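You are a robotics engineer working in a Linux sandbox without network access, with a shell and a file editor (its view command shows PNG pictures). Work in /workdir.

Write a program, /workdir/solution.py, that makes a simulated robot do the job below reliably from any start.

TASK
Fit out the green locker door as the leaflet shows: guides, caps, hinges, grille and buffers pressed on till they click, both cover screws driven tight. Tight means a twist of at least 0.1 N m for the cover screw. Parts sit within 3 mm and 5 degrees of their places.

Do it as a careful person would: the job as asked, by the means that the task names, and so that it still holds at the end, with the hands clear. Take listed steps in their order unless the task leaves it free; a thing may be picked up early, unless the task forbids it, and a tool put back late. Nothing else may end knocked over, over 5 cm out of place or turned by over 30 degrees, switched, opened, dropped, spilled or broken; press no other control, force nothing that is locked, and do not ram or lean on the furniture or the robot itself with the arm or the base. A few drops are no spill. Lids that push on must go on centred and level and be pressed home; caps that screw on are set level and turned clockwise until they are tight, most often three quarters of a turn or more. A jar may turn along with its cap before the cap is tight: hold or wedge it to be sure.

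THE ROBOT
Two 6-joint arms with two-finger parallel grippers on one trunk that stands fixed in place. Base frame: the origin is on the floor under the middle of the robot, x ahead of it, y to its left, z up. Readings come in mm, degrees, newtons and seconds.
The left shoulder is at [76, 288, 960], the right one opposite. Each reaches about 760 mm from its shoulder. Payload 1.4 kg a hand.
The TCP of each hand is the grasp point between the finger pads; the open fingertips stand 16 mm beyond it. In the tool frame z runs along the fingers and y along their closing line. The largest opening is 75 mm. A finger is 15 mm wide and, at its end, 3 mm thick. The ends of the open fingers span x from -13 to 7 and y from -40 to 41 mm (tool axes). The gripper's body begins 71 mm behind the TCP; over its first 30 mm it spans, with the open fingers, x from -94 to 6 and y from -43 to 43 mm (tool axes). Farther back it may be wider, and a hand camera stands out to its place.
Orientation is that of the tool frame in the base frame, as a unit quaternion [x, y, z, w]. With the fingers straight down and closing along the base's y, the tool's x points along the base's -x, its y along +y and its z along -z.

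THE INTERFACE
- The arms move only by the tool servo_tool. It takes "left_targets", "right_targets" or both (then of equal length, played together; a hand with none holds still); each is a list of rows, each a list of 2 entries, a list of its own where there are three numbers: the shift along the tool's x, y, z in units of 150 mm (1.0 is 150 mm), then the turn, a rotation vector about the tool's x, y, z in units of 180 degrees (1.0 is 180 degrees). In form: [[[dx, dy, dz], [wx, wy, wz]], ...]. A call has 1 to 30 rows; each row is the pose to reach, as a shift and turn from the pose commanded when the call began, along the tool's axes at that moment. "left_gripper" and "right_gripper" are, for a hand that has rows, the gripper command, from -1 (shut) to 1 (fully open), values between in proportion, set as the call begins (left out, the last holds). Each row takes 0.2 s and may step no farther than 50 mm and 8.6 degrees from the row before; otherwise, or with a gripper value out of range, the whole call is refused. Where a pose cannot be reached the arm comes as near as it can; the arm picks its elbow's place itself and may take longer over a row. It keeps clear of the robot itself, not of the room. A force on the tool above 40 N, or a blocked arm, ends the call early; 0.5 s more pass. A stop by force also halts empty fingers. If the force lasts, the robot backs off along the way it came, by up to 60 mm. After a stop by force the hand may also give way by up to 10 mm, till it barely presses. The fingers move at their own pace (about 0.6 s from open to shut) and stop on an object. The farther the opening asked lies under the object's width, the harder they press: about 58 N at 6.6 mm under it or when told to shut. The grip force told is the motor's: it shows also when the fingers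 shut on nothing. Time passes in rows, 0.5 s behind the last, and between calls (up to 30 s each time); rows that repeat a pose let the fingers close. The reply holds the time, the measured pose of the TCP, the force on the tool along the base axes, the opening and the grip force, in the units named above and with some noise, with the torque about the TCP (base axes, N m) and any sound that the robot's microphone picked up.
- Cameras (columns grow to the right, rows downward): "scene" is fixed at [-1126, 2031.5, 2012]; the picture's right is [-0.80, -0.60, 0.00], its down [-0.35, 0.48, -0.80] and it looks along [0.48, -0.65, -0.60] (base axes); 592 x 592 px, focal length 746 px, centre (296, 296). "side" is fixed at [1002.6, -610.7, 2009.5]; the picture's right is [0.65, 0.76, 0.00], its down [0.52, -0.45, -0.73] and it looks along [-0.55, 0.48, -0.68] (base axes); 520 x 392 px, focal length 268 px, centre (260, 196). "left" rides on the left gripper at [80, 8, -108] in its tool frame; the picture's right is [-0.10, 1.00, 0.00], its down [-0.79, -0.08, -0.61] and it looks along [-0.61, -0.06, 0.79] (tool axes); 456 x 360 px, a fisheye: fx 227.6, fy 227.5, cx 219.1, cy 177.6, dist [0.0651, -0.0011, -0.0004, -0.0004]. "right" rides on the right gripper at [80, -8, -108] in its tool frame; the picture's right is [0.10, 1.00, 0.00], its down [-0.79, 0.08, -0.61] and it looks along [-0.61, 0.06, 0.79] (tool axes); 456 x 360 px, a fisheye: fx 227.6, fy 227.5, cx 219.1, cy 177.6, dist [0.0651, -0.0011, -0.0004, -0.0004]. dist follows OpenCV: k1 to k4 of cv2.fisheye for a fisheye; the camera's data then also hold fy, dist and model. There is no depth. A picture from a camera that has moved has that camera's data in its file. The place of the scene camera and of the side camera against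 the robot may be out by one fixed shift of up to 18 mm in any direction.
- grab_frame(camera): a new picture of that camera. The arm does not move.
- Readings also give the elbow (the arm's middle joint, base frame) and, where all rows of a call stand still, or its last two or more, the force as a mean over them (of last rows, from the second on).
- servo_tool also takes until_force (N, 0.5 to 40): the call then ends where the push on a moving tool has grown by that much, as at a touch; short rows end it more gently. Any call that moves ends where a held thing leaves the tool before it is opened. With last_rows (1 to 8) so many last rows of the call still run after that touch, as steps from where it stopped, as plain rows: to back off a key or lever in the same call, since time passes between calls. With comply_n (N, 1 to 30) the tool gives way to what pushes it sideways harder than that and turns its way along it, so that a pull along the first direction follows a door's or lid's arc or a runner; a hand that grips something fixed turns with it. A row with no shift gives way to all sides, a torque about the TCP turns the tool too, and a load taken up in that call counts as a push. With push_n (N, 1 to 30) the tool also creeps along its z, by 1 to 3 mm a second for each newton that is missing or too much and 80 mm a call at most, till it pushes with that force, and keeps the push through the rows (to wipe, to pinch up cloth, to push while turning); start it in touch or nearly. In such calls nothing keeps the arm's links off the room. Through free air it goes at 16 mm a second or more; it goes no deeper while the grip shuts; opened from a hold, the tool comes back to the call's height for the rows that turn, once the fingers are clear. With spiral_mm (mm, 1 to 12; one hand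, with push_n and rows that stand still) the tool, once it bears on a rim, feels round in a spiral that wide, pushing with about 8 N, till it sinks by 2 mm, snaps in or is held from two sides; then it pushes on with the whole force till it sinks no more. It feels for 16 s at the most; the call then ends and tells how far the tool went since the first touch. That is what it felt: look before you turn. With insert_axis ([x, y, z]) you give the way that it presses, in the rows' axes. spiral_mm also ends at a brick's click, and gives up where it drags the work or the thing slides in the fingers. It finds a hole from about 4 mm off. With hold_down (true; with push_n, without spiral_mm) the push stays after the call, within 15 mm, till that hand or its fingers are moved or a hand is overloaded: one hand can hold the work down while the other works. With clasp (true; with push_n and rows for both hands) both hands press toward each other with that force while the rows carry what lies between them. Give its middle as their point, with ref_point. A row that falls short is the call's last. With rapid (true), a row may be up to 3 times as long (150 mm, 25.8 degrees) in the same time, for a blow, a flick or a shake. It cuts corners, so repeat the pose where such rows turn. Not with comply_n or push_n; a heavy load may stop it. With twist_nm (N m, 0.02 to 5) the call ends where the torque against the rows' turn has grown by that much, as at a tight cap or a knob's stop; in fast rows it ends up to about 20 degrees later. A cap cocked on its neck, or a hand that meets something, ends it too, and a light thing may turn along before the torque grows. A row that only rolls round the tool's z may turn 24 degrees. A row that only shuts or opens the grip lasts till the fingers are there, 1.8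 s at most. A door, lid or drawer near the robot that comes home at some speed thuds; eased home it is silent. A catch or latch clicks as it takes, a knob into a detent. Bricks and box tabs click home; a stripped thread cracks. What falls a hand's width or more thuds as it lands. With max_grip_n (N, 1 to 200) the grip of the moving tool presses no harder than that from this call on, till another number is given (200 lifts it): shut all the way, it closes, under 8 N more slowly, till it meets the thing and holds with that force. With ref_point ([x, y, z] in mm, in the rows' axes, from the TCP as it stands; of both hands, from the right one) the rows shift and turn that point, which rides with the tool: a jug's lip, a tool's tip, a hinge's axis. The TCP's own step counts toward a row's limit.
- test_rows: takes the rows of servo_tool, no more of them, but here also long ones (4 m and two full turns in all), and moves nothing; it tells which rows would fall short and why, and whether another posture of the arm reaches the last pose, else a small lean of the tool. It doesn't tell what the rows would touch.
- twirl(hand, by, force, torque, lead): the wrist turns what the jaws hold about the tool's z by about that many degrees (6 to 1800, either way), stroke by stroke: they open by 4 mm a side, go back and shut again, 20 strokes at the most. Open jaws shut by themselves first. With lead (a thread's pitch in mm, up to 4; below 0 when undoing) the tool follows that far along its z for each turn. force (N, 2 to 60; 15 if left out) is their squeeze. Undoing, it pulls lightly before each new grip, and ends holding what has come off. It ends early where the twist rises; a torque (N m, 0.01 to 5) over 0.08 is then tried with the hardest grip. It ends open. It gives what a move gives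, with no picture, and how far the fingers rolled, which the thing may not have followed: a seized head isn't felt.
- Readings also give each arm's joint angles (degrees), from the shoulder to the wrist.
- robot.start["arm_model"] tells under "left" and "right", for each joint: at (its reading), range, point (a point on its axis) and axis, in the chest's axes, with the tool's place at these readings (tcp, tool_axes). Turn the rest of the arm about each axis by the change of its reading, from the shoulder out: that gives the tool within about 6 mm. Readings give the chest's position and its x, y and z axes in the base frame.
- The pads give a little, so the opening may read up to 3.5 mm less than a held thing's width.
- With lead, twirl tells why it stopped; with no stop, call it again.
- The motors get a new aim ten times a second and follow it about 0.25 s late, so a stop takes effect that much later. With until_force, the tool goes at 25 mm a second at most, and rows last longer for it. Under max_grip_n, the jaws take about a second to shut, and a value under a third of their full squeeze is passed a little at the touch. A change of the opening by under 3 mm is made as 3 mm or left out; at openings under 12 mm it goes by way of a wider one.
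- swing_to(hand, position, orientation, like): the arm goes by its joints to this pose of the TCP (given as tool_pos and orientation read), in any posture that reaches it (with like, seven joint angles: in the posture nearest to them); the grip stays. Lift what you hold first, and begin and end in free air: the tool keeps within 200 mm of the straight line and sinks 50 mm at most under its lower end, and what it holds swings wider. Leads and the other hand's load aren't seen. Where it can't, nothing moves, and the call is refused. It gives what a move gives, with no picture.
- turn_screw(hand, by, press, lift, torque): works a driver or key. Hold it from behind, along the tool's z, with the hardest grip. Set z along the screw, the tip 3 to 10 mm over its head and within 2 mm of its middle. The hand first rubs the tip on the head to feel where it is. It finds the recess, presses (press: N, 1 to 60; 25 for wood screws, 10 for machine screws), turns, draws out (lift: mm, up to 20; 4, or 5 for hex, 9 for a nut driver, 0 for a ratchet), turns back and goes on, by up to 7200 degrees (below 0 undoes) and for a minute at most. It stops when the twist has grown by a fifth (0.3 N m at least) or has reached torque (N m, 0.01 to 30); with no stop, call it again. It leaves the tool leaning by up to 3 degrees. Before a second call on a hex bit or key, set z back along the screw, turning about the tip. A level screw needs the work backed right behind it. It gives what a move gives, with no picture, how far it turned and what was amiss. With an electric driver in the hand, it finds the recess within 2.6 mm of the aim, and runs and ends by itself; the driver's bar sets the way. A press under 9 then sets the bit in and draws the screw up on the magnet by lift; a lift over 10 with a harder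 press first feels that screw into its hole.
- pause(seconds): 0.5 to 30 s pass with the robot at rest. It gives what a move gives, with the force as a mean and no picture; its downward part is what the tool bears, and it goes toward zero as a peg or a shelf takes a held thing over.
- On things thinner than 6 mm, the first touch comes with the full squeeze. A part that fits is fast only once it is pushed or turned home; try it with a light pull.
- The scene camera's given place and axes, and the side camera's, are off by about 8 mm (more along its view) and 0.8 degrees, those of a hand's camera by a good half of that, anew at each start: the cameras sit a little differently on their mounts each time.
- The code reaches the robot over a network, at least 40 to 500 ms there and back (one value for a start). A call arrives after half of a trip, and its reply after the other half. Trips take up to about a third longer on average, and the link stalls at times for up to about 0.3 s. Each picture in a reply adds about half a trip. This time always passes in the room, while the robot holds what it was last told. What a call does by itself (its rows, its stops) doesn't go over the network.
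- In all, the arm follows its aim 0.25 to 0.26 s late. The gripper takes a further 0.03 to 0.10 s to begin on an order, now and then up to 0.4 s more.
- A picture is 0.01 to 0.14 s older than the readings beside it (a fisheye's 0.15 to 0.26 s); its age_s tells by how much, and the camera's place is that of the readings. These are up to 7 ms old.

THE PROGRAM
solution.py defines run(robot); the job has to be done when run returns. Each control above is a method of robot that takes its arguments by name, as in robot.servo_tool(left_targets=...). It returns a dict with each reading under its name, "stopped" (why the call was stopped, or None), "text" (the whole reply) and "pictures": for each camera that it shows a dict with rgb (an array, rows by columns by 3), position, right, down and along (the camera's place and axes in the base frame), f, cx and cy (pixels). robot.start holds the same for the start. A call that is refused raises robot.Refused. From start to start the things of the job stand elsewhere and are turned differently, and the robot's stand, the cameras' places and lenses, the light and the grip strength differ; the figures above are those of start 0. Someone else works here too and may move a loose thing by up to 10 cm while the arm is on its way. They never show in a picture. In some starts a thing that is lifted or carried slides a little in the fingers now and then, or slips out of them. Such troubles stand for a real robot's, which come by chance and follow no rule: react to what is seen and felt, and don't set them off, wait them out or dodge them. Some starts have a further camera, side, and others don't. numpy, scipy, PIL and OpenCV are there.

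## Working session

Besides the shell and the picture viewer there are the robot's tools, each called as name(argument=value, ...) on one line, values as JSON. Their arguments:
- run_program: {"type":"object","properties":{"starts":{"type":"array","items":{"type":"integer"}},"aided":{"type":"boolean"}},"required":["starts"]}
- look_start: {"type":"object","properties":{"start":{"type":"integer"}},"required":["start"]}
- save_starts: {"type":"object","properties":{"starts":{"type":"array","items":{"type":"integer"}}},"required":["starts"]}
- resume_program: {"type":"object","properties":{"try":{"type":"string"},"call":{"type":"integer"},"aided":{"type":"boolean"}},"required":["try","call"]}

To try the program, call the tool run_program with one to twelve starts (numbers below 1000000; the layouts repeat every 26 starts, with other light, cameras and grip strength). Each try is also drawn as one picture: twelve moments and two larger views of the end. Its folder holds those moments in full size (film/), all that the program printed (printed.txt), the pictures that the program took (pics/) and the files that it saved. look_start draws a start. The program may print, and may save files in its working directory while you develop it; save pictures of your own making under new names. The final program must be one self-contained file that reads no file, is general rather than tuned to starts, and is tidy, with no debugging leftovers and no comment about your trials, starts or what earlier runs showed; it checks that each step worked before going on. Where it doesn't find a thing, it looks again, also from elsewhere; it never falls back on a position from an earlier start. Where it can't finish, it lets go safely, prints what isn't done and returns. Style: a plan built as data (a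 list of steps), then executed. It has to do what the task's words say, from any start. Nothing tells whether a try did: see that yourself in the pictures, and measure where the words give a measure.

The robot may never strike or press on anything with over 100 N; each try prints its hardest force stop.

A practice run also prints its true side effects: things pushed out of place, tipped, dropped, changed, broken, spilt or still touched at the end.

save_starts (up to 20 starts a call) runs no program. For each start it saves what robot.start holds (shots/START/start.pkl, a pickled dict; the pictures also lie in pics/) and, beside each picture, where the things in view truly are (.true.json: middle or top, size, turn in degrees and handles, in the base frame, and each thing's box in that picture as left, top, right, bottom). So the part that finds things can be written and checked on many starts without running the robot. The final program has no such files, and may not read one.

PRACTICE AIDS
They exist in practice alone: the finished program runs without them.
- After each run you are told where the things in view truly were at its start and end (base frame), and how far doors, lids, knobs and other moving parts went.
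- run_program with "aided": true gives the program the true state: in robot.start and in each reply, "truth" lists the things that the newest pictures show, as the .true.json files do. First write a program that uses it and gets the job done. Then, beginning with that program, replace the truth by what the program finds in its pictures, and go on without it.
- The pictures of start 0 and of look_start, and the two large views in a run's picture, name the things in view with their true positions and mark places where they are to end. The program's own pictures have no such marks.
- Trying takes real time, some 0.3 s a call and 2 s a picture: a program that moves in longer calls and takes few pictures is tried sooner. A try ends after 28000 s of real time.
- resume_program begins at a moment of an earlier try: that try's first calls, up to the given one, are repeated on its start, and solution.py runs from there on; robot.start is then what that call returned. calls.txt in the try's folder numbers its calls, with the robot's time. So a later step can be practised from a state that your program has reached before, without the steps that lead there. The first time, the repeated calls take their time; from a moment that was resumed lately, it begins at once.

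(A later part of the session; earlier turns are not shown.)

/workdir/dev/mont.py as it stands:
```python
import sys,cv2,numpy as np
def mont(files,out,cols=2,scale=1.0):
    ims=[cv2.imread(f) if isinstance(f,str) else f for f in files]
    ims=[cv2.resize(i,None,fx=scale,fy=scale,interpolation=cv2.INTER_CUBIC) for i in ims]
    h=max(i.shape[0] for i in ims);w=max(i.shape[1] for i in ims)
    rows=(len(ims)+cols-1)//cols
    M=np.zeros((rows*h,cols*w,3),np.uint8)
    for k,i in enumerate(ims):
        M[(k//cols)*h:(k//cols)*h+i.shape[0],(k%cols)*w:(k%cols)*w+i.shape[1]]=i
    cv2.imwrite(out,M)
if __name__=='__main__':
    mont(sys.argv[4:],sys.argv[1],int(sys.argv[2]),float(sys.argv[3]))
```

```bash
cd /workdir; cat src/25_kinds.py src/66_routes.py
```

```text
# ---------------------------------------------------------------- kinds of parts

ROUND = [frame(turn=Z * angle) for angle in range(0, 360, 15)]
HALF_TURN = ROUND[::12]


class Pinch(NamedTuple):
    """A point between the pads, their closing line, the width there, a cost, and where on the pads (x, z, cost) it may lie."""
    centre: tuple
    axis: np.ndarray
    width: float
    cost: float
    pads: tuple = ((0, 2, 0), (0, 7, 0.05), (0, 10.5, 0.15), (0, 13, 0.35), (3.5, 13, 0.55), (-3, 13, 0.55))


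class Kind:
    """A kind of part: its shape, its main paint, the turns that leave it as it was, where it can be pinched and how far it gives there."""

    def __init__(self, name, paint, symmetry=ROUND[:1], pinches=(), give=0.8):
        self.name, self.model, self.paint, self.symmetry, self.give = name, SHAPES[name], paint, symmetry, give
        self.pinches = [Pinch(*pinch) for pinch in pinches]
        self.cell = float(np.clip(self.model.radius / 20, 1.5, 4))
        self.filling = self.model.filling(0.7 * self.cell)
        self.centre, self.bulk, self.tumbles = self.filling.mean(0), ConvexHull(self.model.corners).area, bool(pinches)
        self.skin = np.concatenate([solid.edge_points(8) for solid in self.model.solids])

    def apart(self, a, b):
        """The least step between two poses of such a part, about its centre."""
        steps = [offset(a @ turn @ frame(self.centre), b @ frame(self.centre)) for turn in self.symmetry]
        step = min(steps, key=lambda step: np.linalg.norm(step[3:]))
        if self.symmetry is ROUND:
            step[3:] = rotvec(turn_onto(b[:3, 2], a[:3, 2]))
        return step

    def rests(self):
        """The poses in which it lies still with its centre over the origin, each with the tilt that would tip it."""
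        if not self.tumbles:
            return [(frame(-self.centre * (1, 1, 0) - self.model.low[2] * Z), 90)]
        found, corners = [], self.model.corners - self.centre
        if self.symmetry is ROUND:
            sides = np.array(list(itertools.product(BOTH, BOTH)))
            corners = np.array([(*side * np.hypot(x, y).round(2), z) for x, y, z in self.model.corners for side in sides]) - self.centre * Z
        for *down, height in np.unique(np.round(ConvexHull(corners).equations, 4), axis=0) * (1, 1, 1, -1):
            pose = frame(height * Z, turn_onto(down, -Z))
            points = carry(pose, corners)
            inset = cv2.pointPolygonTest(cv2.convexHull(points[points[:, 2] < 0.1, :2].astype(np.float32)), (0, 0), True)
            found.append((pose @ frame(-self.centre), np.degrees(np.arctan2(inset, height))))
        rests = []
        for pose, steadiness in sorted(found, key=lambda rest: -rest[1]):
            if steadiness > -4 and all(angle_between(pose[2, :3], (other @ turn)[2, :3]) > 30
                                      for other, _ in rests for turn in self.symmetry):
                rests.append((pose, steadiness))
        return rests

    def twins(self, pose):
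        """The poses in which it would look much the same."""
        poses = [pose]
        for axis in (Z, X, Y):
            other = pose @ nudged(np.eye(4), np.r_[0, 0, 0, 180 * axis], self.model.middle)
            if self.tumbles and all(np.linalg.norm(self.apart(other, each)[3:]) > 10 for each in poses):
                poses.append(other)
        return poses[1:]

    def headings(self, rest, step):
        """The rest turned about the upright in steps of about so many degrees, but for turns that change nothing."""
        same = sum(angle_between(rest[2, :3], (rest @ turn)[2, :3]) < 1 for turn in self.symmetry)
        return [frame(turn=Z * angle) @ rest for angle in np.linspace(0, 360 / same, max(1, round(360 / same / step)), False)]


KINDS = {kind.name: kind for kind in (
    Kind("lock case", "steel", pinches=[((0, y, 8), X, 50, abs(y) / 60) for y in (0, 18, -18)]),
    Kind("barrel", "brass", pinches=[((0, 0, 19), X, 15.2, 0), ((0, 0, 12), X, 15.2, 0), ((0, 5.4, 19), Y, 26.1, 0.15),
                                     ((0, 0, 12.7), Z, 25.7, 0.2)]),
    Kind("follower", "brass", HALF_TURN, [((0, 0, 23), Y, 8, 0), ((0, 0, 9), Y, 15, 0.1), ((0, 0, 20.5), X, 35, 0.4)]),
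    Kind("dead bolt", "slate", pinches=[((-8, 0, 18), Y, 11.6, 0), ((-8, 0, 18), X, 13.3, 0.05), ((0, 0, 6.5), Y, 14, 0.1),
                                        ((0, 0, 5.5), X, 38, 0.2), ((-8, 0, 11.7), Z, 23.5, 0.2)]),
    Kind("rod guide", "white", HALF_TURN, [((0, 0, 13), X, 26, 0), ((0, 0, 19), X, 26, 0), ((0, 0, 11), Y, 15.6, 0.1)]),
    Kind("latch rod", "steel", [np.eye(4), frame(4 * Z, 180 * Y)],
         [((0, y, 4.3), X, 10, abs(y - 75) / 150) for y in (35, 50, 85, 100)]),
    Kind("lock cover", "green", HALF_TURN, [((0, y, 25), X, 56, abs(y) / 80) for y in (0, 22, -22)]),
    Kind("cover screw", "steel", ROUND, [((0, 0, 15.7), X, 10.5, 0), ((0, 0, 7), X, 6, 0.3)]),
    Kind("grille", "cream", HALF_TURN, [((0, y, 13.5), X, 35.6, abs(y) / 60) for y in (0, 18, -18)]),
    Kind("hinge", "steel", pinches=[((14.5, 0, 19.5), Y, 58, 0), ((14.5, 0, 19.5), X, 12.6, 0.3),
                                    *[((14.5, 0, 19.5), rot(-slant * Y) @ X, 12.6, 0.45) for slant in (24, 36)],
                                    ((-2, 0, 1.7), Y, 52, 1.0, [(5.2, 15.2, 0)])]),
    Kind("stiffener", "steel", HALF_TURN, [((0, y, 13), X, 25.6, abs(y) / 80) for y in (0, 25, -25)]),
    Kind("push cap", "rubber", ROUND, [((0, 0, 10.5), X, 15.8, 0), ((0, 0, 9.6), Z, 19.3, 0.3)]),
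    Kind("buffer", "red", ROUND, [((0, 0, 11), X, 14, 0), ((0, 0, 15), X, 14, 0.05), ((0, 0, 11), Z, 22, 0.1)], 3.5),
    Kind("screwdriver", "amber"),
    Kind("leaflet", "print"),
)}


# ---------------------------------------------------------------- grips and routes

ROLL = 5
RELEASE = 3.5
EASY_REACH = 645
TIP_POINTS = GRIPPERS["left"][1].solids[0].edge_points(5) * (1, 1.15, 1) + 2 * Z
HEEL = Solid([(x, y, z) for x, z in ((-48, -29.5), (-58, -39), (-94, -49), (-94, -68), (-48, -68)) for y in (0, 21)])
SHANK_POINTS = np.concatenate([solid.edge_points(12) for solid in (*GRIPPERS["left"][1].solids[1:3], HEEL)])
BODY_POINTS = np.concatenate([box((-94, 6), span(45), (-101, -68.5)).edge_points(16),
                              box((74, 96), span(19), (-126, -104)).edge_points(10)])


def finger_points(points, *gaps):
    """Points of one finger, on both fingers at these openings."""
    return np.concatenate([(points + Y * np.asarray(gap)[..., None, None] / 2) * (1, side, 1) for gap in gaps for side in BOTH], -2)


class Grips:
    """The ways to hold a kind of part, as poses of the tool in its frame. The pinch lies at one of several places on the pads."""

    def __init__(self, kind):
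        rolls = np.array([frame(turn=Y * angle) for angle in range(0, 360, ROLL)])
        ways = [(pinch, side, pad) for pinch in kind.pinches for side in BOTH for pad in pinch.pads]
        poses, costs = [], []
        for pinch, side, (x, z, cost) in ways:
            poses.append(frame(pinch.centre, turn_onto(Y, side * pinch.axis)) @ rolls @ frame((-x, 0, -z)))
            fingers = carry(poses[-1], finger_points(np.r_[TIP_POINTS, SHANK_POINTS], pinch.width + 1.5))
            room = np.minimum(kind.model.distance(fingers).min(1), kind.model.distance(carry(poses[-1], BODY_POINTS)).min(1) - 3)
            deeper = carry(poses[-1], finger_points(TIP_POINTS + 2.5 * Z, pinch.width + 1.5))
            foot_hidden = (poses[-1][:, :3, 3] * poses[-1][:, :3, 0]).sum(1) > 30
            costs.append(np.where(room > 0, pinch.cost + cost + 0.5 * (kind.model.distance(deeper).min(1) < 0) + 0.4 * foot_hidden, np.inf))
        self.poses, self.costs = np.concatenate(poses), np.concatenate(costs)
        self.axes = np.repeat([pinch.axis for pinch, _, _ in ways], len(rolls), 0)
        self.widths = np.repeat([pinch.width for pinch, _, _ in ways], len(rolls))
        self.ways = ways  #DBG


grips_of = functools.cache(Grips)


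class Room:
    """The space that some bodies on the furniture leave for a hand, and the hand's poses that have led to mishaps."""

    def __init__(self, bodies, shunned=()):
        self.exact, self.shunned = copy.deepcopy(GROUND), list(shunned)
        for body in bodies:
            self.exact.add(*body)
        self.close, self.tight, self.loose = (self.exact.grown(margin) for margin in (1, 2, 5))

    def for_tips(self, tools, *gaps, reliefs=None):
        """How far the fingertips could sink from these poses, with a narrow and with a wide berth."""
        tips = carry(tools, finger_points(TIP_POINTS, *gaps).astype(np.float32))
        return [relief.clearance(tips) for relief in reliefs or (self.tight, self.loose)]

    def for_rest(self, tools, gap):
        """How far the rest of the hand could sink."""
        return np.minimum(*(self.loose.clearance(carry(tools, points.astype(np.float32)))
                            for points in (finger_points(SHANK_POINTS, gap), BODY_POINTS)))

    def cost(self, tools, width):
        opened = min(width + 2 * RELEASE, WIDEST)
        (tips, berth), rest = self.for_tips(tools, width, opened), self.for_rest(tools, opened)
        cost = 0.6 * ramp(tips, 3, -0.5) ** 2 + 0.3 * (berth < -1) + 0.6 * ramp(rest, 12, 2) ** 2
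        return np.where((tips > -0.5) & (rest > 2), cost + self.wariness(tools), np.inf)

    def wariness(self, tools):
        return sum(np.exp(-(((tools - pose) / (0.3, 0.3, 0.3, 15)) ** 2).sum((-2, -1))) for pose in self.shunned)

    def opening(self, tool, width):
        """The widest of some openings around this width for which the fingertips have room."""
        openings = [min(width + 2 * slack, WIDEST) for slack in (8, 6, RELEASE)]
        room = [min(self.for_tips(tool, width, (width + each) / 2, each)[0], self.for_rest(tool, each), 1) for each in openings]
        return next(each for each, clear in zip(openings, room) if clear >= room[-1] - 0.3)

    def free_spots(self, width, highest, count=18):
        """Places on the board, or as high up as the door's floor, with this much bare ground around them, the roomiest first."""
        grid = level_grid(BOARD.low, BOARD.high, 4, 0)
        heights = self.tight.at(grid)
        bare = (cv2.morphologyEx(heights, cv2.MORPH_GRADIENT, np.ones((3, 3))) < 0.5) & (heights > -1) & (heights < highest + 0.2)
        room = cv2.distanceTransform(np.pad(bare, 1).astype(np.uint8), cv2.DIST_L2, 5)[1:-1, 1:-1] * 4 + 4
        spots = []
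        while len(spots) < count and room.max() > width:
            spots.append(grid[np.unravel_index(room.argmax(), room.shape)])
            room[np.linalg.norm(grid - spots[-1], axis=-1) < 65] = 0
        return spots


def ramp(values, start, end):
    return np.clip((values - start) / (end - start), 0, 1)


def reach_cost(arm, tools):
    """How awkward it is for the arm to come down on these poses."""
    above = tools.copy()
    above[:, 2, 3] += 30
    margin = np.minimum(arm.reach(tools)[1], arm.reach(above)[1] + 0.5)
    return np.where(margin > 1, 0.6 * ramp(margin, 12, 1) ** 2, np.inf)


@dataclass
class Holds:
    """Ways to have a part in a hand at some places: which place, which arm and grip, the tool's pose and the cost."""
    places: np.ndarray
    holds: np.ndarray
    tools: np.ndarray
    costs: np.ndarray

    @staticmethod
    def joined(many):
        return Holds(*map(np.concatenate, zip(*(vars(each).values() for each in many))))

    def only(self, chosen):
        return Holds(*(values[chosen] for values in vars(self).values()))


def cheapest(keys, costs, size):
    best = np.full(size, np.inf)
    np.minimum.at(best, keys, costs)
    return best


def holds_at(kind, poses, arms, room, slant):
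    """The holds of a part at these poses, with the closing line no steeper than the slant."""
    grips, poses = grips_of(kind), np.reshape(poses, (-1, 1, 4, 4))
    if kind.symmetry is ROUND:
        spins = np.arctan2(poses[:, 0, 2, 1], poses[:, 0, 2, 0]) + np.pi / 2
        poses = poses @ np.reshape([frame(turn=Z * np.degrees(spin)) for spin in spins], poses.shape)
    poses = (poses @ np.array(kind.symmetry)).reshape(-1, 4, 4).astype(np.float32)
    upward, slopes = (poses[:, 2, :3] @ grips.poses[:, :3, k].T.astype(np.float32) for k in (2, 1))
    needed = (np.arange(len(poses)) % len(kind.symmetry) == 0)[:, None] | (grips.axes[:, 2] == 0)
    rows, picks = np.nonzero((upward < -0.55) & (np.abs(slopes) < np.sin(np.radians(slant))) & np.isfinite(grips.costs) & needed)
    tools = poses[rows] @ grips.poses[picks].astype(np.float32)
    corners = carry(tools, np.array([(6.3, 0, 16.7), (-5.5, 0, 16.7), (96, 0, -104), (-94, 0, -49)], np.float32))
    likely = np.flatnonzero(GROUND.clearance(corners) > -4)
    costs = np.full((len(arms), len(tools)), np.inf)
    costs[:, likely] = [reach_cost(arm, tools[likely]) for arm in arms]
    for width in np.unique(grips.widths):
        mine = np.flatnonzero(np.isfinite(costs).any(0) & (grips.widths[picks] == width))
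        for some in np.array_split(mine, 1 + len(mine) // 500):
            costs[:, some] += room.cost(tools[some], width)
    costs += grips.costs[picks] + 0.25 * (upward[rows, picks] + 1) + 1.5 * np.abs(slopes[rows, picks])
    hands, chosen = np.nonzero(np.isfinite(costs))
    return Holds(rows[chosen] // len(kind.symmetry), hands * len(grips.poses) + picks[chosen], tools[chosen], costs[hands, chosen])


class Routes:
    """The cheapest ways to bring a part from any hold to one of its goals, with put-downs on the way where they help."""

    LEG = 1.2

    def __init__(self, kind, goals, arms, room, highest=FLOOR, pressed=False):
        self.kind, self.arms, self.room, self.highest, self.grips = kind, arms, room, highest, grips_of(kind)
        self.size = len(arms) * len(self.grips.poses)
        self.goals, self.stops, self.spots, self.rests = [pose for pose, _ in goals], None, [], None
        self.ends = holds_at(kind, self.goals, arms, room, 45)
        self.ends.costs += np.array([cost for _, cost in goals])[self.ends.places] + (2.5 if pressed else 0.4) * (strut(self.ends.tools) / 45) ** 2
        self.to_go = cheapest(self.ends.holds, self.ends.costs, self.size)

    def allow_stops(self):
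        kind, poses, steadiness = self.kind, [], []
        width = min(kind.model.radius, np.median(kind.model.high - kind.model.low) / 2 + 12)
        self.spots = self.room.free_spots(width, self.highest) or self.room.free_spots(width / 2, self.highest)
        for spot in self.spots:
            for rest, steady in kind.rests:
                for pose in kind.headings(rest, 15) if steady > 10 else ():
                    pose = shifted(pose, spot + Z * self.room.exact.at(spot))
                    points = carry(pose, kind.filling[::7])
                    if np.ptp(self.room.loose.at(points)) < 0.5 and np.ptp(self.room.exact.at(points)) < 0.5:
                        poses.append(pose)
                        steadiness.append(steady)
        picks = holds_at(kind, poses, self.arms, self.room, 37 if kind.name == "hinge" else 12)
        steady, rolls, drops = np.array(steadiness)[picks.places], 360 // ROLL, []
        for tilt in range(-3, 4):
            drop = picks.only(steady * 0.5 > abs(tilt) * ROLL * (1 + (steady < 15)))
            drop.holds += (drop.holds + tilt) % rolls - drop.holds % rolls
            drop.costs += self.LEG + (3 + 20 * abs(tilt)) / np.array(steadiness)[drop.places] * 0.5
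            drops.append(drop.only(np.isfinite(self.grips.costs[drop.holds % len(self.grips.poses)])))
        self.stops, direct = Holds.joined(drops), self.to_go
        for _ in range(5):
            onward = cheapest(picks.places, picks.costs + self.to_go[picks.holds], len(poses))
            self.to_go = np.minimum(direct, cheapest(self.stops.holds, self.stops.costs + onward[self.stops.places], self.size))
        self.stops.costs += onward[self.stops.places]
        self.rests = np.reshape(poses, (-1, 4, 4)), onward

    def best_pick(self, pose):
        """The cost of the best route from this pose, its first hold and the tool's pose for that."""
        picks = holds_at(self.kind, [pose], self.arms, self.room, 37)
        if not len(picks.costs):
            return np.inf, None, None
        if self.stops is None and (picks.costs + self.to_go[picks.holds]).min() > self.LEG + 0.8:
            self.allow_stops()
        costs = picks.costs + self.to_go[picks.holds]
        return costs.min(), picks.holds[costs.argmin()], squared(picks.tools[costs.argmin()])

    def best_place(self, hold):
        """Where a part in this hold goes next: its pose, and the number of the goal, or None for a put-down."""
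        offers = [(each.costs[k], each, k) for each in (self.ends, self.stops) if each is not None
                  for k in np.flatnonzero(each.holds == hold)]
        cost, each, k = min(offers, key=first, default=(np.inf, None, None))
        if np.isinf(cost):
            return None, None
        return squared(each.tools[k]) @ inverse(self.grips.poses[hold % len(self.grips.poses)]), each.places[k] if each is self.ends else None

    def onward_costs(self, poses):
        """The cost of going on after a part is let go in these poses, all over one spot."""
        rests, onward = self.rests
        near = np.linalg.norm(carry(rests, self.kind.centre[None])[:, 0, :2] - carry(poses[0], self.kind.centre)[:2], axis=1) < 5
        turns = (rests[near, None] @ np.array(self.kind.symmetry))[..., :3, :3]
        angles = np.degrees(np.arccos(np.clip((np.einsum("pij,rsij->prs", poses[:, :3, :3], turns).max(2) - 1) / 2, -1, 1)))
        return np.min(onward[near] + angles / 15, axis=1, initial=6)

    def any_place(self, arm):
        """A pose on free ground in which the hand can leave its load, however it holds it, and from which a route goes on."""
        if self.stops is None:
            self.allow_stops()
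        load, kind, room, offers = arm.load, self.kind, self.room, []
        floors = np.array([(rest @ turn)[2, :3] for rest, steadiness in kind.rests for turn in kind.symmetry if steadiness > -1])
        for lean, spot in itertools.product(range(-35, 51, 5), self.spots):
            poses = np.array([frame(turn=leaning(heading, lean)) @ load.pose for heading in range(-150, 151, 15)])
            poses[:, :3, 3] += spot - carry(poses, kind.centre[None])[:, 0]
            points = carry(poses, kind.skin[::3])
            poses[:, 2, 3] -= room.exact.clearance(points)
            tools = poses @ inverse(load.pose)
            drops = np.maximum(0, 0.5 - room.for_tips(tools, load.width, load.width + 2 * RELEASE)[0])
            tools[:, 2, 3] += drops
            tilt = np.degrees(np.arccos(np.clip(floors @ poses[0, 2, :3], -1, 1).max()))
            costs = (reach_cost(arm, tools) + room.cost(tools, load.width) + np.ptp(room.loose.at(points), axis=1)
                     + drops / 3 + tilt / 25 + abs(lean - 5) / 100 + 0.7 * self.onward_costs(poses))
            offers.append((costs.min(), tools[costs.argmin()] @ load.pose))
        cost, pose = min(offers, key=first, default=(np.inf, None))
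        log(" any place %.1f" % cost)  #DBG
        if np.isinf(cost):
            raise Trouble(f"there is no room to lay the {kind.name} down")
        return pose


def on_pads(points, inset):
    """Which points, in the tool's frame, lie between the pads by at least the inset."""
    x, z = points[..., 0], points[..., 2]
    return (x < 6.3 - inset) & (z < 16 - inset) & (z > -12) & (x - z > -21.5 + 1.4 * inset)


def rough_grips(part, arms, room):
    """Grips that need not fit a part's faces, for getting it out of a tight place: cost, arm, tool's pose and opening."""
    kind = part.kind
    points = carry(part.pose, kind.filling[np.random.default_rng(0).permutation(len(kind.filling))[:900]]).astype(np.float32)
    found = []
    for heading in range(0, 360, 12):
        ahead, leans = rot(heading * Z)[:, 0], np.array(list(itertools.product(range(-40, 53, 6), range(-28, 29, 7))))
        turns = np.array([frame(turn=rot(heading * Z) @ rot(roll * X) @ leaning(0, pitch)) for pitch, roll in leans], np.float32)
        for along in np.linspace(-1, 1, 7) * min(0.7 * kind.model.radius, 14):
            tools, middle = turns.copy(), part.centre + along * ahead
            near = points[np.abs((points - middle) @ ahead) < 9]
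            if len(near) < 20:
                continue
            tools[:, :3, 3] = middle - tools[:, :3, :3] @ (0, 0, 12)
            across = (near - tools[:, None, :3, 3]) @ tools[:, :3, 1:2]
            tools[:, :3, 3] += tools[:, :3, 1] * (across.max(1) + across.min(1)) / 2
            gaps = np.ptp(across, axis=1)[:, 0] + 6
            sinks = np.minimum(room.for_tips(tools, gaps - 8, gaps, reliefs=[room.close])[0] - 0.8, room.for_rest(tools, gaps) - 2)
            tools[:, 2, 3] -= np.minimum(sinks, 3)
            reaches = np.array([reach_cost(arm, tools) for arm in arms])
            for k in np.flatnonzero(np.isfinite(reaches).any(0) & (gaps < WIDEST)):
                local = carry(inverse(tools[k]), points)
                held, around = local[on_pads(local, 1)], local[on_pads(local, -2.5)]
                if len(held) < 15:
                    continue
                sides = [held[side * held[:, 1] > (side * held[:, 1]).max() - 0.7] for side in BOTH]
                line = sides[0].mean(0) - sides[1].mean(0)
                wedge = max((side * around[:, 1]).max() - (side * held[:, 1]).max() for side in BOTH)
                spare = gaps[k] / 2 - np.abs(around[:, 1]).max()
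                cost = (angle_between(line, Y) / 25) ** 2 + (wedge / 1.3) ** 2 + 8 / np.sqrt(len(held)) + abs(leans[k, 1]) / 50 + abs(along) / 30
                if spare > 1.5 and line[1] > 3:
                    found.append((cost + reaches[:, k].min() + room.wariness(tools[k]), arms[reaches[:, k].argmin()], squared(tools[k]), gaps[k]))
    found = sorted(found, key=first)[:150]
    return sorted(((cost + 0.5 * sum(tips < 0 for tips in room.for_tips(tool, gap, gap + 3)), arm, tool, gap)
                   for cost, arm, tool, gap in found), key=first)


def remoteness(arms, spot):
    """How far a spot lies beyond the easy reach of both arms."""
    return min(np.linalg.norm(arm.outward(spot)) for arm in arms) - EASY_REACH


def easing_shifts(part, arms, room):
    """Free ways along the ground to where a part would be nearer or less hemmed in, each with what it gains."""
    points, berths = carry(part.pose, part.kind.skin), [room.exact.grown(margin) for margin in (3, 6, 9, 12)]

    def hardship(shift):
        hemmed = sum(np.mean(berth.at(points + shift) > points[:, 2].min() + 3) for berth in berths)
        return max(remoteness(arms, part.centre + shift), 0) / 20 + hemmed + np.linalg.norm(shift) / 250

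    for heading in range(0, 360, 20):
        way = rot(heading * Z)[:, 0]
        free = [way * length for length in (10, 25, 60, 120) if GROUND.at(part.centre + way * (length + 14)) >= TABLE
                and room.exact.clearance(points + np.linspace(way * 4, way * length, 12)[:, None]).min() > -2]
        if free:
            shift = min(free, key=hardship)
            yield hardship(0 * Z) - hardship(shift), shift


def shoves(part, arms, room):
    """Ways to shove a part with the shut fingertips: cost, arm, tool's first pose, its stroke, and whether it wipes over the top."""
    points, found = carry(part.pose, part.kind.skin) - part.centre, []
    crowded = copy.deepcopy(room.close)
    crowded.add(*part.body)
    for (gain, shift), arm in itertools.product(list(easing_shifts(part, arms, room)), arms):
        way, outward = unit(shift), unit(arm.outward(part.centre))
        angles = np.mgrid[-45:46:15, 0:61:4, -90:91:15].reshape(3, -1).T
        turns = turn_onto(X, outward) @ Rotation.from_euler("ZYZ", angles * (1, -1, 1), degrees=True).as_matrix() @ DOWN
        for gap, beyond in itertools.product((5, 9, 13), (0, 4)):
            back = gap - (points @ way).min()
            tools = np.tile(np.eye(4), (len(turns), 1, 1))
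            tools[:, :3, :3] = turns
            tools[:, :3, 3] = part.centre - back * way + beyond * outward + (points[:, 2].min() + 4) * Z - turns @ (0.4, 0, 15.5)
            near = np.flatnonzero(arm.reach(tools)[1] > 1)[::1 + 4 * (remoteness([arm], part.centre) < 0)]
            if gain <= 0 or not len(near):
                continue
            tools, stroke = tools[near], shift + (gap - 3) * way
            later = [frame(stroke * share) @ tools for share in (0, 0.3, 0.6, 1)]
            rise = np.maximum(2 - np.min([room.for_rest(each, 0) for each in later], 0), 1 - room.for_tips(later[-1], 0, reliefs=[room.close])[0])
            start = np.maximum(rise, 1 - room.for_tips(tools, 0, reliefs=[crowded])[0])
            tools[:, 2, 3] += start
            costs = (np.maximum(reach_cost(arm, tools), reach_cost(arm, frame(stroke) @ tools)) + room.wariness(tools) - gain
                     + 3 * (np.maximum(rise, 0) / np.ptp(points[:, 2])) ** 2 + np.clip((start - rise) / 2, 0, 1) + (start - rise) / 12 + gap / 40 - beyond / 15
                     + np.abs(angles[near]) @ (1 / 300, 1 / 200, 1 / 400))
            best = costs.argmin()
            found.append((costs[best], arm, tools[best], stroke, start[best] > rise[best] + 2))
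    return sorted((each for each in found if np.isfinite(each[0])), key=first)
```

```bash
cd /workdir; cat dev/t.sh; X='look|eased|height|^    [a-z ]* \[' W=150 sh dev/t.sh 041_start123 11 13 | head -190
```

```text
# t.sh RUNDIR FROM TO : the steps' log without the routine lines
sed -n "/^# ${2:-0} /,/^# ${3:-end} /p" /workdir/runs/$1*/trace.txt | grep -v -E -e "^ *[0-9.]+ [lr] [0-9]+ \{(.gripper.: -?[0-9.]+)?\} .*[0-9] +$" -e '   way [0-9]+ 0$' -e '      rough' ${X:+-e "$X"} | sed -e 's/  */ /g' -e 's/\[ /[/g' -e "s/'//g" -e 's/stopped in row [0-9]* ([a-z]* hand): //' -e 's/; the commanded pose is now.* the [a-z]* tool went/ went/' -e 's/ Mz [-0-9.]* gap \([0-9.]*\) [0-9.]*/ g\1/' -e 's/np.float64//g' -e 's/push_n: //' -e 's/ call [0-9]*$//' | uniq | awk '/^ pic/{printf " p%s",$2;next}{printf "\n%s",substr($0,1,'${W:-150}')}'

# 11 fit cover screw call 522 real 858 cpu 160
 fetch 3.0 [-142.1 -187.2 4.6] r p0 pad4 pitch44 sl0
 recheck True 12/0.76/0.94 [0. -0.8 -0. -0. -0. -0.2] 7/0.51/0.63 p55
 982.8 r 4 {1.5} [-149.8 -189.5 16.7] F [-1.7 -1.5 3. ] g26.4 
 deliver 0 [-55. 68. 28.4]
 inhand False 7/1.25/0.88 [-0.5 0.3 -0.6 0.2 0.2 0.1] 6/1.23/0.86 [-1.7 0.9 -1.4 2.5 4.1 0.8] p56
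 MISHAP the cover screw sits badly in the fingers
 deliver None None
 any place 1.0
 inhand False 10/1.51/1.37 [-0.1 0. 0.1 -0.1 0. 0. ] 10/1.51/1.36 [-0. 0.1 0.6 0.2 -0.3 0.2] p57
 fetch 0.8 [-143.1 -344.1 10.6] r p0 pad3 pitch-10 sl0
 recheck True 17/0.77/1.22 [0.8 1.9 -0.1 -0.1 -0.1 -0.1] 4/-0.33/0.39 p58
 deliver 0 [-55. 68. 28.4]
 inhand False 0/-0.66/0.36 [-0.1 -0.4 -0.2 0.1 -0.4 -0.1] 1/-0.67/0.50 [-2.5 -2.4 3.1 2. -6. -0. ] p59
1067.7 r 10 {3.0} [-58.4 67.1 61.4] F [-7.6 -5.7 3.3] g9.3 
1070.1 r 8 {9.0} [-58.2 67.3 59.9] F [-1.6 -1.3 9.9] g9.3 
1071.6 r 4 {1.0} [-56.4 68.4 61. ] F [-2.7 -1.8 3.4] g9.3 
 inhand False 0/-0.63/0.34 [0.5 0.1 0.1 0.6 -0.9 -0. ] 0/-0.73/0.28 [-3.9 -2.9 2.3 -1.4 0.2 -0.6] p60
1083.5 r 10 {3.0} [-59.2 66. 60.3] F [7.5 5.3 8.1] g9.3 
1085.8 r 8 {9.0} [-59.6 66.4 60.4] F [-11. -7.5 8. ] g9.3 
1087.4 r 4 {1.0} [-59.9 66.1 61. ] F [-7.6 -6.6 0.8] g9.3 
 inhand False 0/-0.61/0.27 [0.2 0. 0. 0.1 -0.2 -0.1] 0/-0.62/0.30 [0.8 0.8 -0.8 1. 0.7 -0.5] p61
 MISHAP the cover screw sits badly in the fingers
 deliver None None
 any place 0.9
 inhand False 1/-0.60/0.58 [0.6 0.4 0.1 0.2 -1.8 0.2] 2/-0.67/0.65 [-3.5 0.2 3.4 0.3 -2.7 -0.1] p62
 fetch 0.9 [-144.1 -344.6 10.8] r p0 pad3 pitch-4 sl0
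 recheck True 5/-0.69/0.80 [1. 1.6 -0. 0.3 0.3 0.2] 0/-1.01/0.44 p63
 deliver None None
 any place 0.8
 inhand False -1/-1.53/0.23 [0.3 1.6 0.8 4.7 1.7 -0.2] -1/-1.52/0.28 [0.2 1.5 0.9 3.4 2.3 -0.5] p64
 fetch 0.9 [-143.4 -344.7 10.8] r p0 pad3 pitch-4 sl0
 recheck False -4/-1.43/0.20 [0.3 1.6 -0. -0.1 -0.1 -0.1] 2/-0.58/0.42 p65
 MISHAP the cover screw does not lie as it did
found cover screw [-136. -337. 5.] 69/0.72/1.61 True
 fetch 2.0 [-136.5 -337. 4.6] r p0 pad3 pitch-29 sl0
 recheck True 20/0.71/1.61 [-0.5 0.4 -0. 0. 0.1 0.5] p66
1194.5 r 4 {1.5} [-137.9 -346.2 18. ] F [3.2 -6.4 6. ] g26.0 
 deliver 0 [-55. 68. 28.4]
 inhand False 5/0.38/0.62 [-0. -0.4 -0. -1.1 -0. -0. ] 6/0.50/0.68 [-0.8 -0.4 -0.2 -1.6 1.4 0.3] p67
1220.0 r 10 {3.0} [-63.1 73.8 59.1] F [3.9 5.5 5.5] g9.3 
1221.5 r 4 {1.0} [-63. 73.9 59.1] F [-0.3 0. 3.8] g9.3 
 inhand False 0/0.61/-0.26 [0.1 0.1 0. -0.2 -0.1 0. ] -1/-0.22/-0.17 [4. -2.1 4.5 -8.4 -12.5 0.4] p68
 MISHAP the cover screw sits badly in the fingers
 deliver None None
 any place 1.2
 inhand False 7/0.52/0.77 [0.1 0.2 0.2 0.5 -0.3 0.1] 5/0.38/0.57 [0.8 0.9 1.3 0. 1.8 0.1] p69
 fetch 0.9 [-141.7 -342.5 10.6] r p0 pad2 pitch26 sl0
 recheck True 11/0.81/0.80 [1.6 1. 0.1 -0. -0. -0. ] p70
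 deliver 0 [-55. 68. 28.4]
 inhand False 5/0.64/0.72 [-0.1 0.3 -0.1 1.5 -0. -0.2] 7/0.92/0.88 [-0.4 3.1 0.1 4.9 1. -0.1] p71
1285.4 r 10 {3.0} [-55.9 68. 56.8] F [-5.8 -3.7 5. ] g9.5 
1287.8 r 8 {9.0} [-56. 69.7 54.8] F [-4.6 -3.8 10.5] g9.5 
1289.5 r 4 {1.0} [-55.8 69.9 55.2] F [-5.5 -4.9 4.4] g9.5 
 inspect False False -1/-1.54/0.21 [-0.4 0.2 -0.1 -0.1 -0.3 0. ] 1/-1.09/0.50 [0.1 4. 1.5 1.9 -0.4 0. ] p72
 inspect False False -1/-1.04/0.22 [-0.5 0.5 -0. -0.3 -0.2 0. ] 1/-0.73/0.30 [0.9 3.5 0.7 3. -1.2 0. ] p73
 inspect False False 0/-0.87/0.27 [-0.3 0.7 0.2 -1. 0.3 0. ] 11/-0.29/0.53 [2.7 -1.9 3.3 -0.2 2.9 0. ] p74
 fetch 0.9 [-52.3 66.1 43.2] r p0 pad3 pitch22 sl0
 recheck True 7/-0.22/0.74 [-0.4 -0.8 -0.3 -0.8 0.3 0. ] p75
 deliver None None
 any place 0.9
 inhand False -1/-1.54/0.08 [-0.4 0.7 -0.3 -0.2 1.7 -0. ] -2/-1.55/0.08 [-0.7 -0.4 -1.1 -0.8 1.8 -0. ] p76
 fetch 0.9 [-97.1 -272.4 10.8] r p0 pad3 pitch-4 sl0
 recheck False 0/-1.11/0.43 [1.5 -0. 0. -0.2 0.2 0.2] p77
 MISHAP the cover screw does not lie as it did
found cover screw [-93. -281. 5.] 72/0.65/1.65 True
 fetch 2.7 [-93.5 -280.8 4.7] r p0 pad4 pitch49 sl0
 recheck True 12/0.79/0.89 [0. 1. -0.1 -0.1 0. -0.8] p78
1390.0 r 4 {1.5} [-98.7 -277.4 15.9] F [-4.1 0.6 5.6] g26.2 
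 deliver 0 [-55. 68. 28.4]
 inhand False 4/1.08/0.42 [-0.2 -0.2 -0.3 0.2 -0.1 -0.1] 4/1.09/0.43 [-0.1 -1.4 -1. -3.6 0. 0.1] p79
 MISHAP the cover screw sits badly in the fingers
 deliver None None
 any place 1.1
 inhand False 10/1.49/1.70 [0. -0.1 -0.1 -0.1 0.1 -0.2] 10/1.51/1.41 [-0.5 -0.8 -0.4 -2.5 1.8 -0.4] p80
 fetch 0.9 [-95.1 -272.4 10.6] r p0 pad2 pitch27 sl0
 recheck False 6/0.22/0.50 [-0.9 0.3 -0. -0.1 -0.1 -0.1] p81
 MISHAP the cover screw does not lie as it did
found cover screw [-95. -270. 12.] 101/1.33/2.30 False
 fetch 0.9 [-95.2 -270.4 12.1] r p0 pad2 pitch-4 sl0
 recheck True 23/1.35/1.86 [0. 0. 0.1 0.8 -0.1 -0. ] p82
 deliver 0 [-55. 68. 28.4]
 inhand False 8/1.15/1.09 [-0.2 0.4 -0.2 -1.9 0.2 -0.1] 8/0.92/1.12 [-0.3 1. 0.3 10.4 -0.3 0.7] p83
1496.6 r 10 {3.0} [-54. 68.5 60.9] F [-4.9 -3.2 3.9] g9.3 
1498.1 r 4 {1.0} [-53.9 68.6 60.9] F [-4.9 -4.5 3.7] g9.3 
 inhand False 7/1.05/0.98 [0.2 -0.5 -0.1 -1.9 -0.5 -0.1] 5/0.45/0.62 [-0.7 4.5 -0.4 9.8 1.7 0. ] p84
1508.6 r 10 {3.0} [-53.6 67.1 58.5] F [3.5 0.1 8.9] g9.3 
1510.1 r 4 {1.0} [-54. 67.6 58.1] F [-9.2 -4.3 3.3] g9.3 
 inhand False 6/0.93/0.80 [0. -0.1 -0.1 -0.5 -0.3 -0. ] 6/0.93/0.79 [0.1 -0.6 -1.8 -1. -0. -0.1] p85
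1518.8 r 10 {3.0} [-52.5 67.6 60. ] F [-9.4 -5.1 4.7] g9.3 
1536.1 r 10 {8.0, spiral_mm: 8} [-51.7 68.6 57.8] F [-9.9 -4.1 7.9] g9.3 the right tool went since the first touch: [0.7, 1.5, -0.1]
1538.5 r 8 {9.0} [-52.2 69.9 58.3] F [-1.9 -1.8 9.5] g9.3 
1555.5 r 10 {8.0, spiral_mm: 4} [-52.5 66.6 57. ] F [-1. -0.5 11.4] g9.3 the right tool went since the first touch: [0.0, 0.5, -0.1]
1557.1 r 4 {1.0} [-52.4 66.5 58.7] F [-3.9 0.1 3.8] g9.3 
 inhand False 4/0.93/0.47 [-0.1 0.9 -0.1 0.5 0.1 -0. ] 5/0.65/0.57 [-0.3 3.2 -1.7 8.4 0.8 0.1] p86
 MISHAP the cover screw sits badly in the fingers
 deliver None None
 any place 0.9
 inhand False 8/1.14/1.11 [-0.5 -0.8 -0. -0.1 -0.1 0.2] 8/1.17/1.13 [-0.9 -1.4 -1.9 0. -0.8 0.7] p87
 fetch 1.0 [-95.2 -271.4 10.7] r p0 pad3 pitch51 sl0
 recheck True 14/0.49/1.03 [2.7 2.5 0.5 0.5 0.5 0.4] p88
 deliver 0 [-55. 68. 28.4]
 inhand False 4/0.47/0.37 [-0.4 0. 0.1 0. 0.1 0. ] 4/0.39/0.46 [-0.8 -2.9 0.2 -4.4 1.8 -0.3] p89
1626.2 r 10 {3.0} [-56.5 64.5 60.4] F [7.3 4.3 6.1] g9.5 
1628.6 r 8 {9.0} [-56.2 64.7 58.7] F [5. 2.8 12.5] g9.5 
1630.1 r 4 {1.0} [-55.4 65.3 60. ] F [-12.1 -8.2 1.7] g9.5 
 inhand False 8/0.52/0.93 [-0.5 -0.1 0.3 -0.7 0.6 0.2] 8/0.36/0.97 [-1.9 -3.5 3.1 -9.3 4.4 0.6] p90
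1637.8 r 10 {3.0} [-57.6 64. 60.8] F [9. 5. 7.6] g9.5 
1640.1 r 8 {9.0} [-57.4 64.5 58.8] F [5.5 3.1 13.3] g9.5 
1641.7 r 4 {1.0} [-56.3 65.3 61.1] F [8.5 5. 7.2] g9.5 
 inhand False 4/0.42/0.40 [-0.4 -0.9 0.1 -1.9 0.6 0.2] 5/0.45/0.59 [-1.6 -3.5 1.3 -8.1 4. 0.8] p91
1650.1 r 10 {3.0} [-54.9 65.3 59.9] F [-11.9 -6.3 3.1] g9.5 
1652.4 r 8 {9.0} [-54.3 66.1 58.2] F [4.7 3. 11.7] g9.5 
1655.6 r 10 {8.0, spiral_mm: 4} [-54.7 68.6 53.1] F [4.6 3.3 4. ] g9.5 it sank and bears again, or is held from two sides went since the first touch: 
1657.1 r 4 {1.0} [-54.6 68.6 53.4] F [5.2 3. 3.9] g9.5 
 inspect True False 7/0.51/0.61 [0.5 0.1 0.2 0. 0.5 0. ] 9/0.57/0.62 [0.8 -0.6 3.4 -1.6 1.7 0. ] p92
# 12 fit cover screw call 907 real 1555 cpu 215
 fetch inf [-206.4 -200. -7.2] 
 rough [(4.6), (4.7), (5.0)]
 shove 0.4 right [0. 0. -1.] [-11.3 4.1 0. ] False
 recheck True 17/0.38/1.30 [-0.7 -0.5 0. 0.2 -0.6 3.1] 11/0.31/0.95 p93
found cover screw [-207. -206. -5.] 41/0.42/0.99 False
 fetch inf [-206.7 -206.3 -5. ] 
 rough [(3.4), (3.8), (9.9)]
 shove 0.6 left [0.4 -0.7 -0.6] [-11.3 4.1 0. ] True
 recheck False 6/0.26/0.37 [0.5 0.9 -1.3 3.7 -0.2 2.2] p94
 MISHAP the cover screw does not lie as it did
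found cover screw [-206. -200. -7.] 65/0.28/1.53 True
 fetch inf [-206.1 -200.4 -7.2] 
 rough [(4.3), (4.4), (5.0)]
 shove 0.3 right [0. 0. -1.] [-11.3 4.1 0. ] False
 recheck True 19/0.55/1.36 [-0.1 -0. -0. 0.1 -0.3 1.3] p95
 fetch inf [-206.2 -200.2 -7.8] 
 rough [(5.4), (5.7), (5.8)]
 shove 0.5 right [0.3 0. -1. ] [-12. 0. 0.] True
 recheck True 12/0.51/1.07 [0. 0.1 -0.2 0.5 0.4 -2.6] p96
1847.9 r 5 {2.0} [-199.7 -200. 16.9] F [-1.5 -0.2 7. ] g0.0 
1852.3 r 18 {2.0} [-201.3 -199.8 16.2] F [3.2 1. 4.8] g0.0 
found cover screw [-207. -201. -7.] 61/0.27/1.32 True
 fetch inf [-206.9 -200.9 -7.3] 
 rough [(3.5), (4.0), (5.0)]
 shove 0.6 right [0. 0. -1.] [-11.3 4.1 0. ] False
 recheck True 14/0.37/1.07 [-0.2 0.1 0. -0. 0.1 -0.5] p97
found cover screw [-207. -201. -7.] 57/0.20/1.29 True
 fetch inf [-207.2 -200.5 -7.4] 
 rough [(4.5), (4.6), (4.7)]
 shove 0.5 right [0.1 0.1 -1. ] [-12. 0. 0.] True
 recheck True 7/0.07/1.05 [-0.2 0.2 0. 0. -0.1 0.3] p98
1974.4 r 5 {2.0} [-194.7 -201.6 17.1] F [-2.9 -0.2 6.4] g0.0 
1978.8 r 18 {2.0} [-195.2 -200.8 16.8] F [4.4 0.6 5.7] g0.0 
found cover screw [-209. -200. -2.] 53/0.33/1.19 False
 fetch 5.5 [-208.5 -200.3 -1.8] r p0 pad3 pitch2 sl-28
 recheck True 5/0.03/0.62 [-0.5 0.1 0. -0.8 0.2 -1.4] p99
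 MISHAP the fingers missed the cover screw
found cover screw [-205. -199. -7.] 57/0.26/1.25 True
 fetch inf [-205.3 -199.3 -7.4] 
 rough [(4.4), (4.7), (4.8)]
 shove -0.3 right [0.3 -0.3 -0.9] [-20.7 17.4 0. ] True
 recheck True 28/0.69/1.84 [2. 0.3 0. -0. 0.1 -0.7] p100
2102.1 r 5 {2.0} [-192.3 -204.5 16.9] F [-1.8 -0.2 7.3] g0.0 
2107.7 r 24 {2.0} [-194.7 -200.7 15.6] F [1.7 -2.5 8.4] g0.0 
2111.0 r 13 {2.0} [-225.9 -180.4 5.6] F [-1.2 -1.3 3.5] g0.0 
found cover screw [-207. -201. -7.] 64/0.30/1.53 True
 fetch inf [-206.8 -201.3 -7.2] 
 rough [(4.8), (4.8), (5.1)]
 shove 0.5 right [0.1 0. -1. ] [-16. 0. 0.] True
 recheck True 9/0.31/0.93 [0.4 -0.4 -0. -0. 0.2 -0.7] p101
2174.3 r 5 {2.0} [-189.7 -201.5 16.4] F [-6.9 0.2 8.8] g0.0 
2179.8 r 23 {2.0} [-192.3 -200.7 15.6] F [3.7 0.1 6.7] g0.0 
found cover screw [-207. -201. -7.] 75/0.38/1.66 True
 fetch inf [-206.6 -201.1 -7. ] 
 rough [(4.6), (4.7), (4.7)]
 shove 0.5 right [0. 0. -1.] [-11.3 4.1 0. ] False
 recheck True 13/0.49/1.19 [-0.5 0.1 -0. -0. 0.1 -0.5] p102
found cover screw [-206. -201. -7.] 80/0.38/1.81 True
 fetch inf [-206.4 -201.1 -7.1] 
 rough [(4.5), (4.6), (4.8)]
 shove 0.4 right [0. 0. -1.] [-11.3 4.1 0. ] False
 recheck True 12/0.35/1.12 [-0.8 0.1 -0. -0.1 0.3 -1.4] p103
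found cover screw [-207. -201. -7.] 58/0.28/1.40 True
 fetch inf [-207.3 -201.3 -7.4] 
 rough [(4.5), (4.6), (4.7)]
 shove 0.6 right [0.1 0. -1. ] [-16. 0. 0.] True
 recheck True 13/0.22/1.59 [0.1 -0. -0. -0. 0.1 -0.5] p104
2356.7 r 5 {2.0} [-190. -201.3 16.3] F [-1.9 0.2 8.2] g0.0 
2362.1 r 23 {2.0} [-192.2 -201.1 15.5] F [3.7 0.3 6.1] g0.0 
found cover screw [-206. -201. -7.] 71/0.34/1.59 True
 fetch inf [-206.4 -201.3 -7.2] 
 rough [(4.3), (4.5), (4.7)]
```

```bash
cd /workdir/dev; cat m.py; python m.py 041_start123 93 95 96 97 100 101 102 103; cat ../src/20_models.py
```

```text
import sys,glob,cv2
from mont import mont
d=glob.glob('/workdir/runs/'+sys.argv[1]+'*')[0];fs=sorted(glob.glob(d+'/o/*.png'))
ks=[]
for a in sys.argv[2:]:
    if '-' in a: x,y=map(int,a.split('-'));ks+=range(x,y+1)
    elif a.isdigit(): ks.append(int(a))
    else: ks+=[int(f.split('/')[-1][:3]) for f in fs if a in f.split('/')[-1]]
ims=[]
for k in ks:
    for f in fs:
        if int(f.split('/')[-1][:3])==k:
            im=cv2.imread(f);s=260/max(im.shape[:2]);ims.append(cv2.resize(im,None,fx=s,fy=s,interpolation=cv2.INTER_AREA))
mont(ims,'/workdir/v/a.png',min(5,len(ims)),1)


# ---------------------------------------------------------------- the kit and the hand
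# All measures are in mm. The kit's frame lies on the board under the middle of the door, with x toward
# the hinges and z up. A part's frame lies at its foot and is parallel to the kit's when it is fitted.

BOTH = (1, -1)
TABLE = -12.0
FLOOR = 2.8
LOCK = -55.0


def dot(centre, radius, height):
    return rod(centre, radius, (height - 0.3, height + 1), "black", sides=12)


def stud(centre, radius, height, paint="pin", foot=1.0):
    return peg(centre, [(radius, foot), (radius, height - 1.6), (radius - 1, height)], paint, sides=12)


def collar(x, y, length, width):
    inside = box((x - length + 1.9, x + length - 1.9), (y - width + 1.9, y + width - 1.9), (FLOOR, 12))
    return box((x - length, x + length), (y - width, y + width), (1, 7.6), "green", [inside])


def door_side(s):
    notch = box((LOCK - 15 * s - 7, LOCK - 15 * s + 7), (160 * s, 180 * s), (14, 30))
    return [box((109.8 * s, 108.3 * s), span(169.6), (0, 19.5), "green"),
            box(span(109.8), (169.6 * s, 168.1 * s), (0, 19.5), "green", [notch]),
            rod((LOCK, 68 * s), 6, (1, 31.6), "pin"),
            peg((LOCK, 68 * s), [(6, 31.6), (4.8, 34)], "steel", [dot((LOCK, 68 * s), 3, 34)]),
            collar(LOCK - 15 * s, 135 * s, 15.4, 10.4),
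            stud((LOCK + 15 * s, 40 * s), 2.5, 15), stud((-92, 103 * s), 3, 13), stud((22, 141.8 * s), 3.1, 17.4),
            stud((75.7, 92 * s), 2.8, 11.4), stud((75.7, 124 * s), 2.8, 11.4)]


def board_side(s):
    return [box((-120, -111), (146 * s, 171 * s), (0, 7.5), "brown"),
            box((-120, -87), (171 * s, 180 * s), (0, 7.5), "brown"),
            box((86, 114), (171 * s, 180 * s), (0, 7.5), "brown"),
            box((5 + 55 * s - 4.3, 5 + 55 * s + 4.3), (334, 406), (0, 12), "brown"),
            rod((-148.3, -246.5 + 25 * s), 7.7, (0, 11), "brown", [rod((-148.3, -246.5 + 25 * s), 3.2, (1, 30), sides=12)])]


DOOR = Model(box(span(109.8), span(169.6), (0, FLOOR), "green"), collar(76, 0, 20.4, 42.4),
             box((63.6, 88.4), span(33.8), (1, FLOOR + 0.3), "black"), *door_side(1), *door_side(-1))
BOARD = Model(box((-199.7, 140), span(428.5), (TABLE, 0), "wood"), *board_side(1), *board_side(-1),
              box((-82, -48), (208, 242), (0, 6.5), "brown", [rod((-65, 225), 8.5, (0.2, 30))]),
              box((-196, -182), (326, 422), (0, 0.3), "paper"))
TABLE_TOP = Model(box((-235, 330), span(640), (TABLE - 30, TABLE), "table"))

SHAPES = {
    "lock case": Model(box(span(25), span(50), (0, 10), "steel", bevel=3.5, holes=[
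        dot((15, 40), 3, 10), dot((-15, -40), 3, 10), rod((0, 0), 8, (-1, 11), "shade"),
        rod((0, 22), 8.2, (-1, 11), "shade"), box(span(4.6), (22, 40.8), (-1, 11), "shade"),
        box(span(20), (-34, -18), (4.2, 11))])),
    "barrel": Model(rod((0, 0), 7.6, (0, 25.4), "brass"), box(span(4), (0, 18.5), (0, 25.4), "brass"),
                    rod((0, 0), 5.5, (20, 25.7), "steel"), box(span(0.5), span(4), (20, 25.9), "black")),
    "follower": Model(rod((0, 0), 7.5, (0, 10.5), "brass"), box(span(21), span(7), (10.5, 13.5), "brass", bevel=5),
                      box(span(4), span(4), (13.5, 27.5), "slate"),
                      *[stud((15 * s, 0), 2.5, 24.5, "brass", 13.5) for s in BOTH]),
    "dead bolt": Model(box(span(19), span(7), (0, 8.8), "slate"), box((-14.7, -1.4), span(5.8), (8.8, 23.5), "slate")),
    "rod guide": Model(Solid([(a * (13 - c), b * (7.8 - c), z) for a in BOTH for b in BOTH
                              for c, z in ((1.2, 0), (0, 1.2), (0, 25.6))],
                             "white", [box(span(5.6), span(20), (14.6, 40))])),
    "latch rod": Model(rod((0, 0), 7.2, (0, 4), "steel", [rod((0, 0), 2.9, (-1, 6), "shade", sides=12)]),
                       Solid([(s * x, y, z) for s in BOTH for x, y in ((5, 4), (5, 171), (2, 177.6)) for z in (0, 4)],
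                             "steel")),
    "lock cover": Model(box(span(28), span(76.5), (0, 33), "green", [
        box(span(26), span(90), (-1, 27)), *[rod((0, 68 * s), 3.7, (20, 40), "shade", sides=12) for s in BOTH]])),
    "cover screw": Model(peg((0, 0), [(2, 0), (3, 1), (3, 14)], "steel", sides=12),
                         peg((0, 0), [(5.5, 14), (5.5, 17), (4.5, 18)], "steel")),
    "grille": Model(box(span(17.8), span(39.8), (0, 16.2), "cream", bevel=1.5, holes=[
        box((x - 1.35, x + 1.35), span(33.3), (1, 30), "black") for x in (-10.2, -3.4, 3.4, 10.2)])),
    "hinge": Model(box((-10.5, 16), span(26), (0, 2.5), "steel", [dot((0, 16 * s), 3, 2.5) for s in BOTH], bevel=2),
                   box((13.3, 16), span(26), (0, 19.5), "steel"), rod((19.5, 14.5), 6.3, span(26), "steel", axis=1),
                   rod((19.5, 14.5), 3, span(29), "slate", axis=1, sides=12)),
    "stiffener": Model(box(span(20), span(154), (0, 1.8), "steel",
                           [rod((0, 142 * s), 3.5, (-1, 5), "shade", sides=12) for s in BOTH]),
                       box(span(12.8), span(126.5), (1.8, 15.7), "steel",
                           [box(span(11.4), span(200), (2.1, 14.3), "shade")])),
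    "push cap": Model(peg((0, 0), [(7.9, 0), (7.9, 15), (5, 18), (1.5, 19.3)], "rubber", [rod((0, 0), 3.4, (-1, 12), "black", sides=12)])),
    "buffer": Model(peg((0, 0), [(6.3, 0), (7, 0.8), (7, 19.2), (4.7, 22)], "red", [rod((0, 0), 3.4, (-1, 12), "black", sides=12)])),
    "screwdriver": Model(peg((0, 0), [(10, -83), (13.5, -78), (13.5, -14), (9, -8)], "amber", axis=0),
                         peg((0, 0), [(9, -8), (12.5, 0), (12.5, 11), (8, 16)], "amber", axis=0),
                         rod((0, 0), 3, (16, 84), "steel", axis=0, sides=12)),
    "leaflet": Model(Solid([(x, 210 * s, z) for s in BOTH for x, z in ((0, 4), (145, 265), (148, 264), (3, 4))], "print"),
                     box((0, 193), span(210), (0, 4), "print")),
}

TIP = 14.7
FINGER_SECTIONS = [(TIP, -5.5, 0.0, 2.4, 2.4), (-11.2, -29.3, 0.6, 6.9, 4.0), (-29.5, -46.5, 1.8, 14.3, 6.0),
                   (-52.5, -60.0, 3.2, 23.6, 20.0), (-61.8, -60.0, 3.2, 23.6, 23.6)]


def finger(s, rack):
    """A finger at no opening, from its sections (z, back, inside, outside at the front and at the back)."""
    cuts = [[(x, s * y, z) for x, y in ((6.3, inner), (6.3, outer), (back, inner), (back, rear))]
            for z, back, inner, outer, rear in FINGER_SECTIONS]
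    solids = [Solid(a + b, "hand") for a, b in itertools.pairwise(cuts)]
    if rack:
        solids += [box((-60, 6.3), (3.2 * s, 23.5 * s), (-67.9, -61.8), "hand"),
                   box((-14, 6.3), (-34.9 * s, 5 * s), (-67.9, -63.2), "hand")]
    return Model(*solids)


def palm(s):
    return Model(box((-88, -4), (-38 * s, 45 * s), (-80, -68.5), "hand"), box((-80, 5), span(25), (-80, -77), "hand"),
                 rod((-44, 0), 27, (-150, -80), "hand"))


GRIPPERS = {hand: (palm(side), finger(1, side == 1), finger(-1, side == -1)) for hand, side in SIDE.items()}


def gripper_bodies(hand, pose, gap):
    return [(model, pose @ frame((0, s * gap / 2, 0))) for model, s in zip(GRIPPERS[hand], (0, 1, -1))]
```

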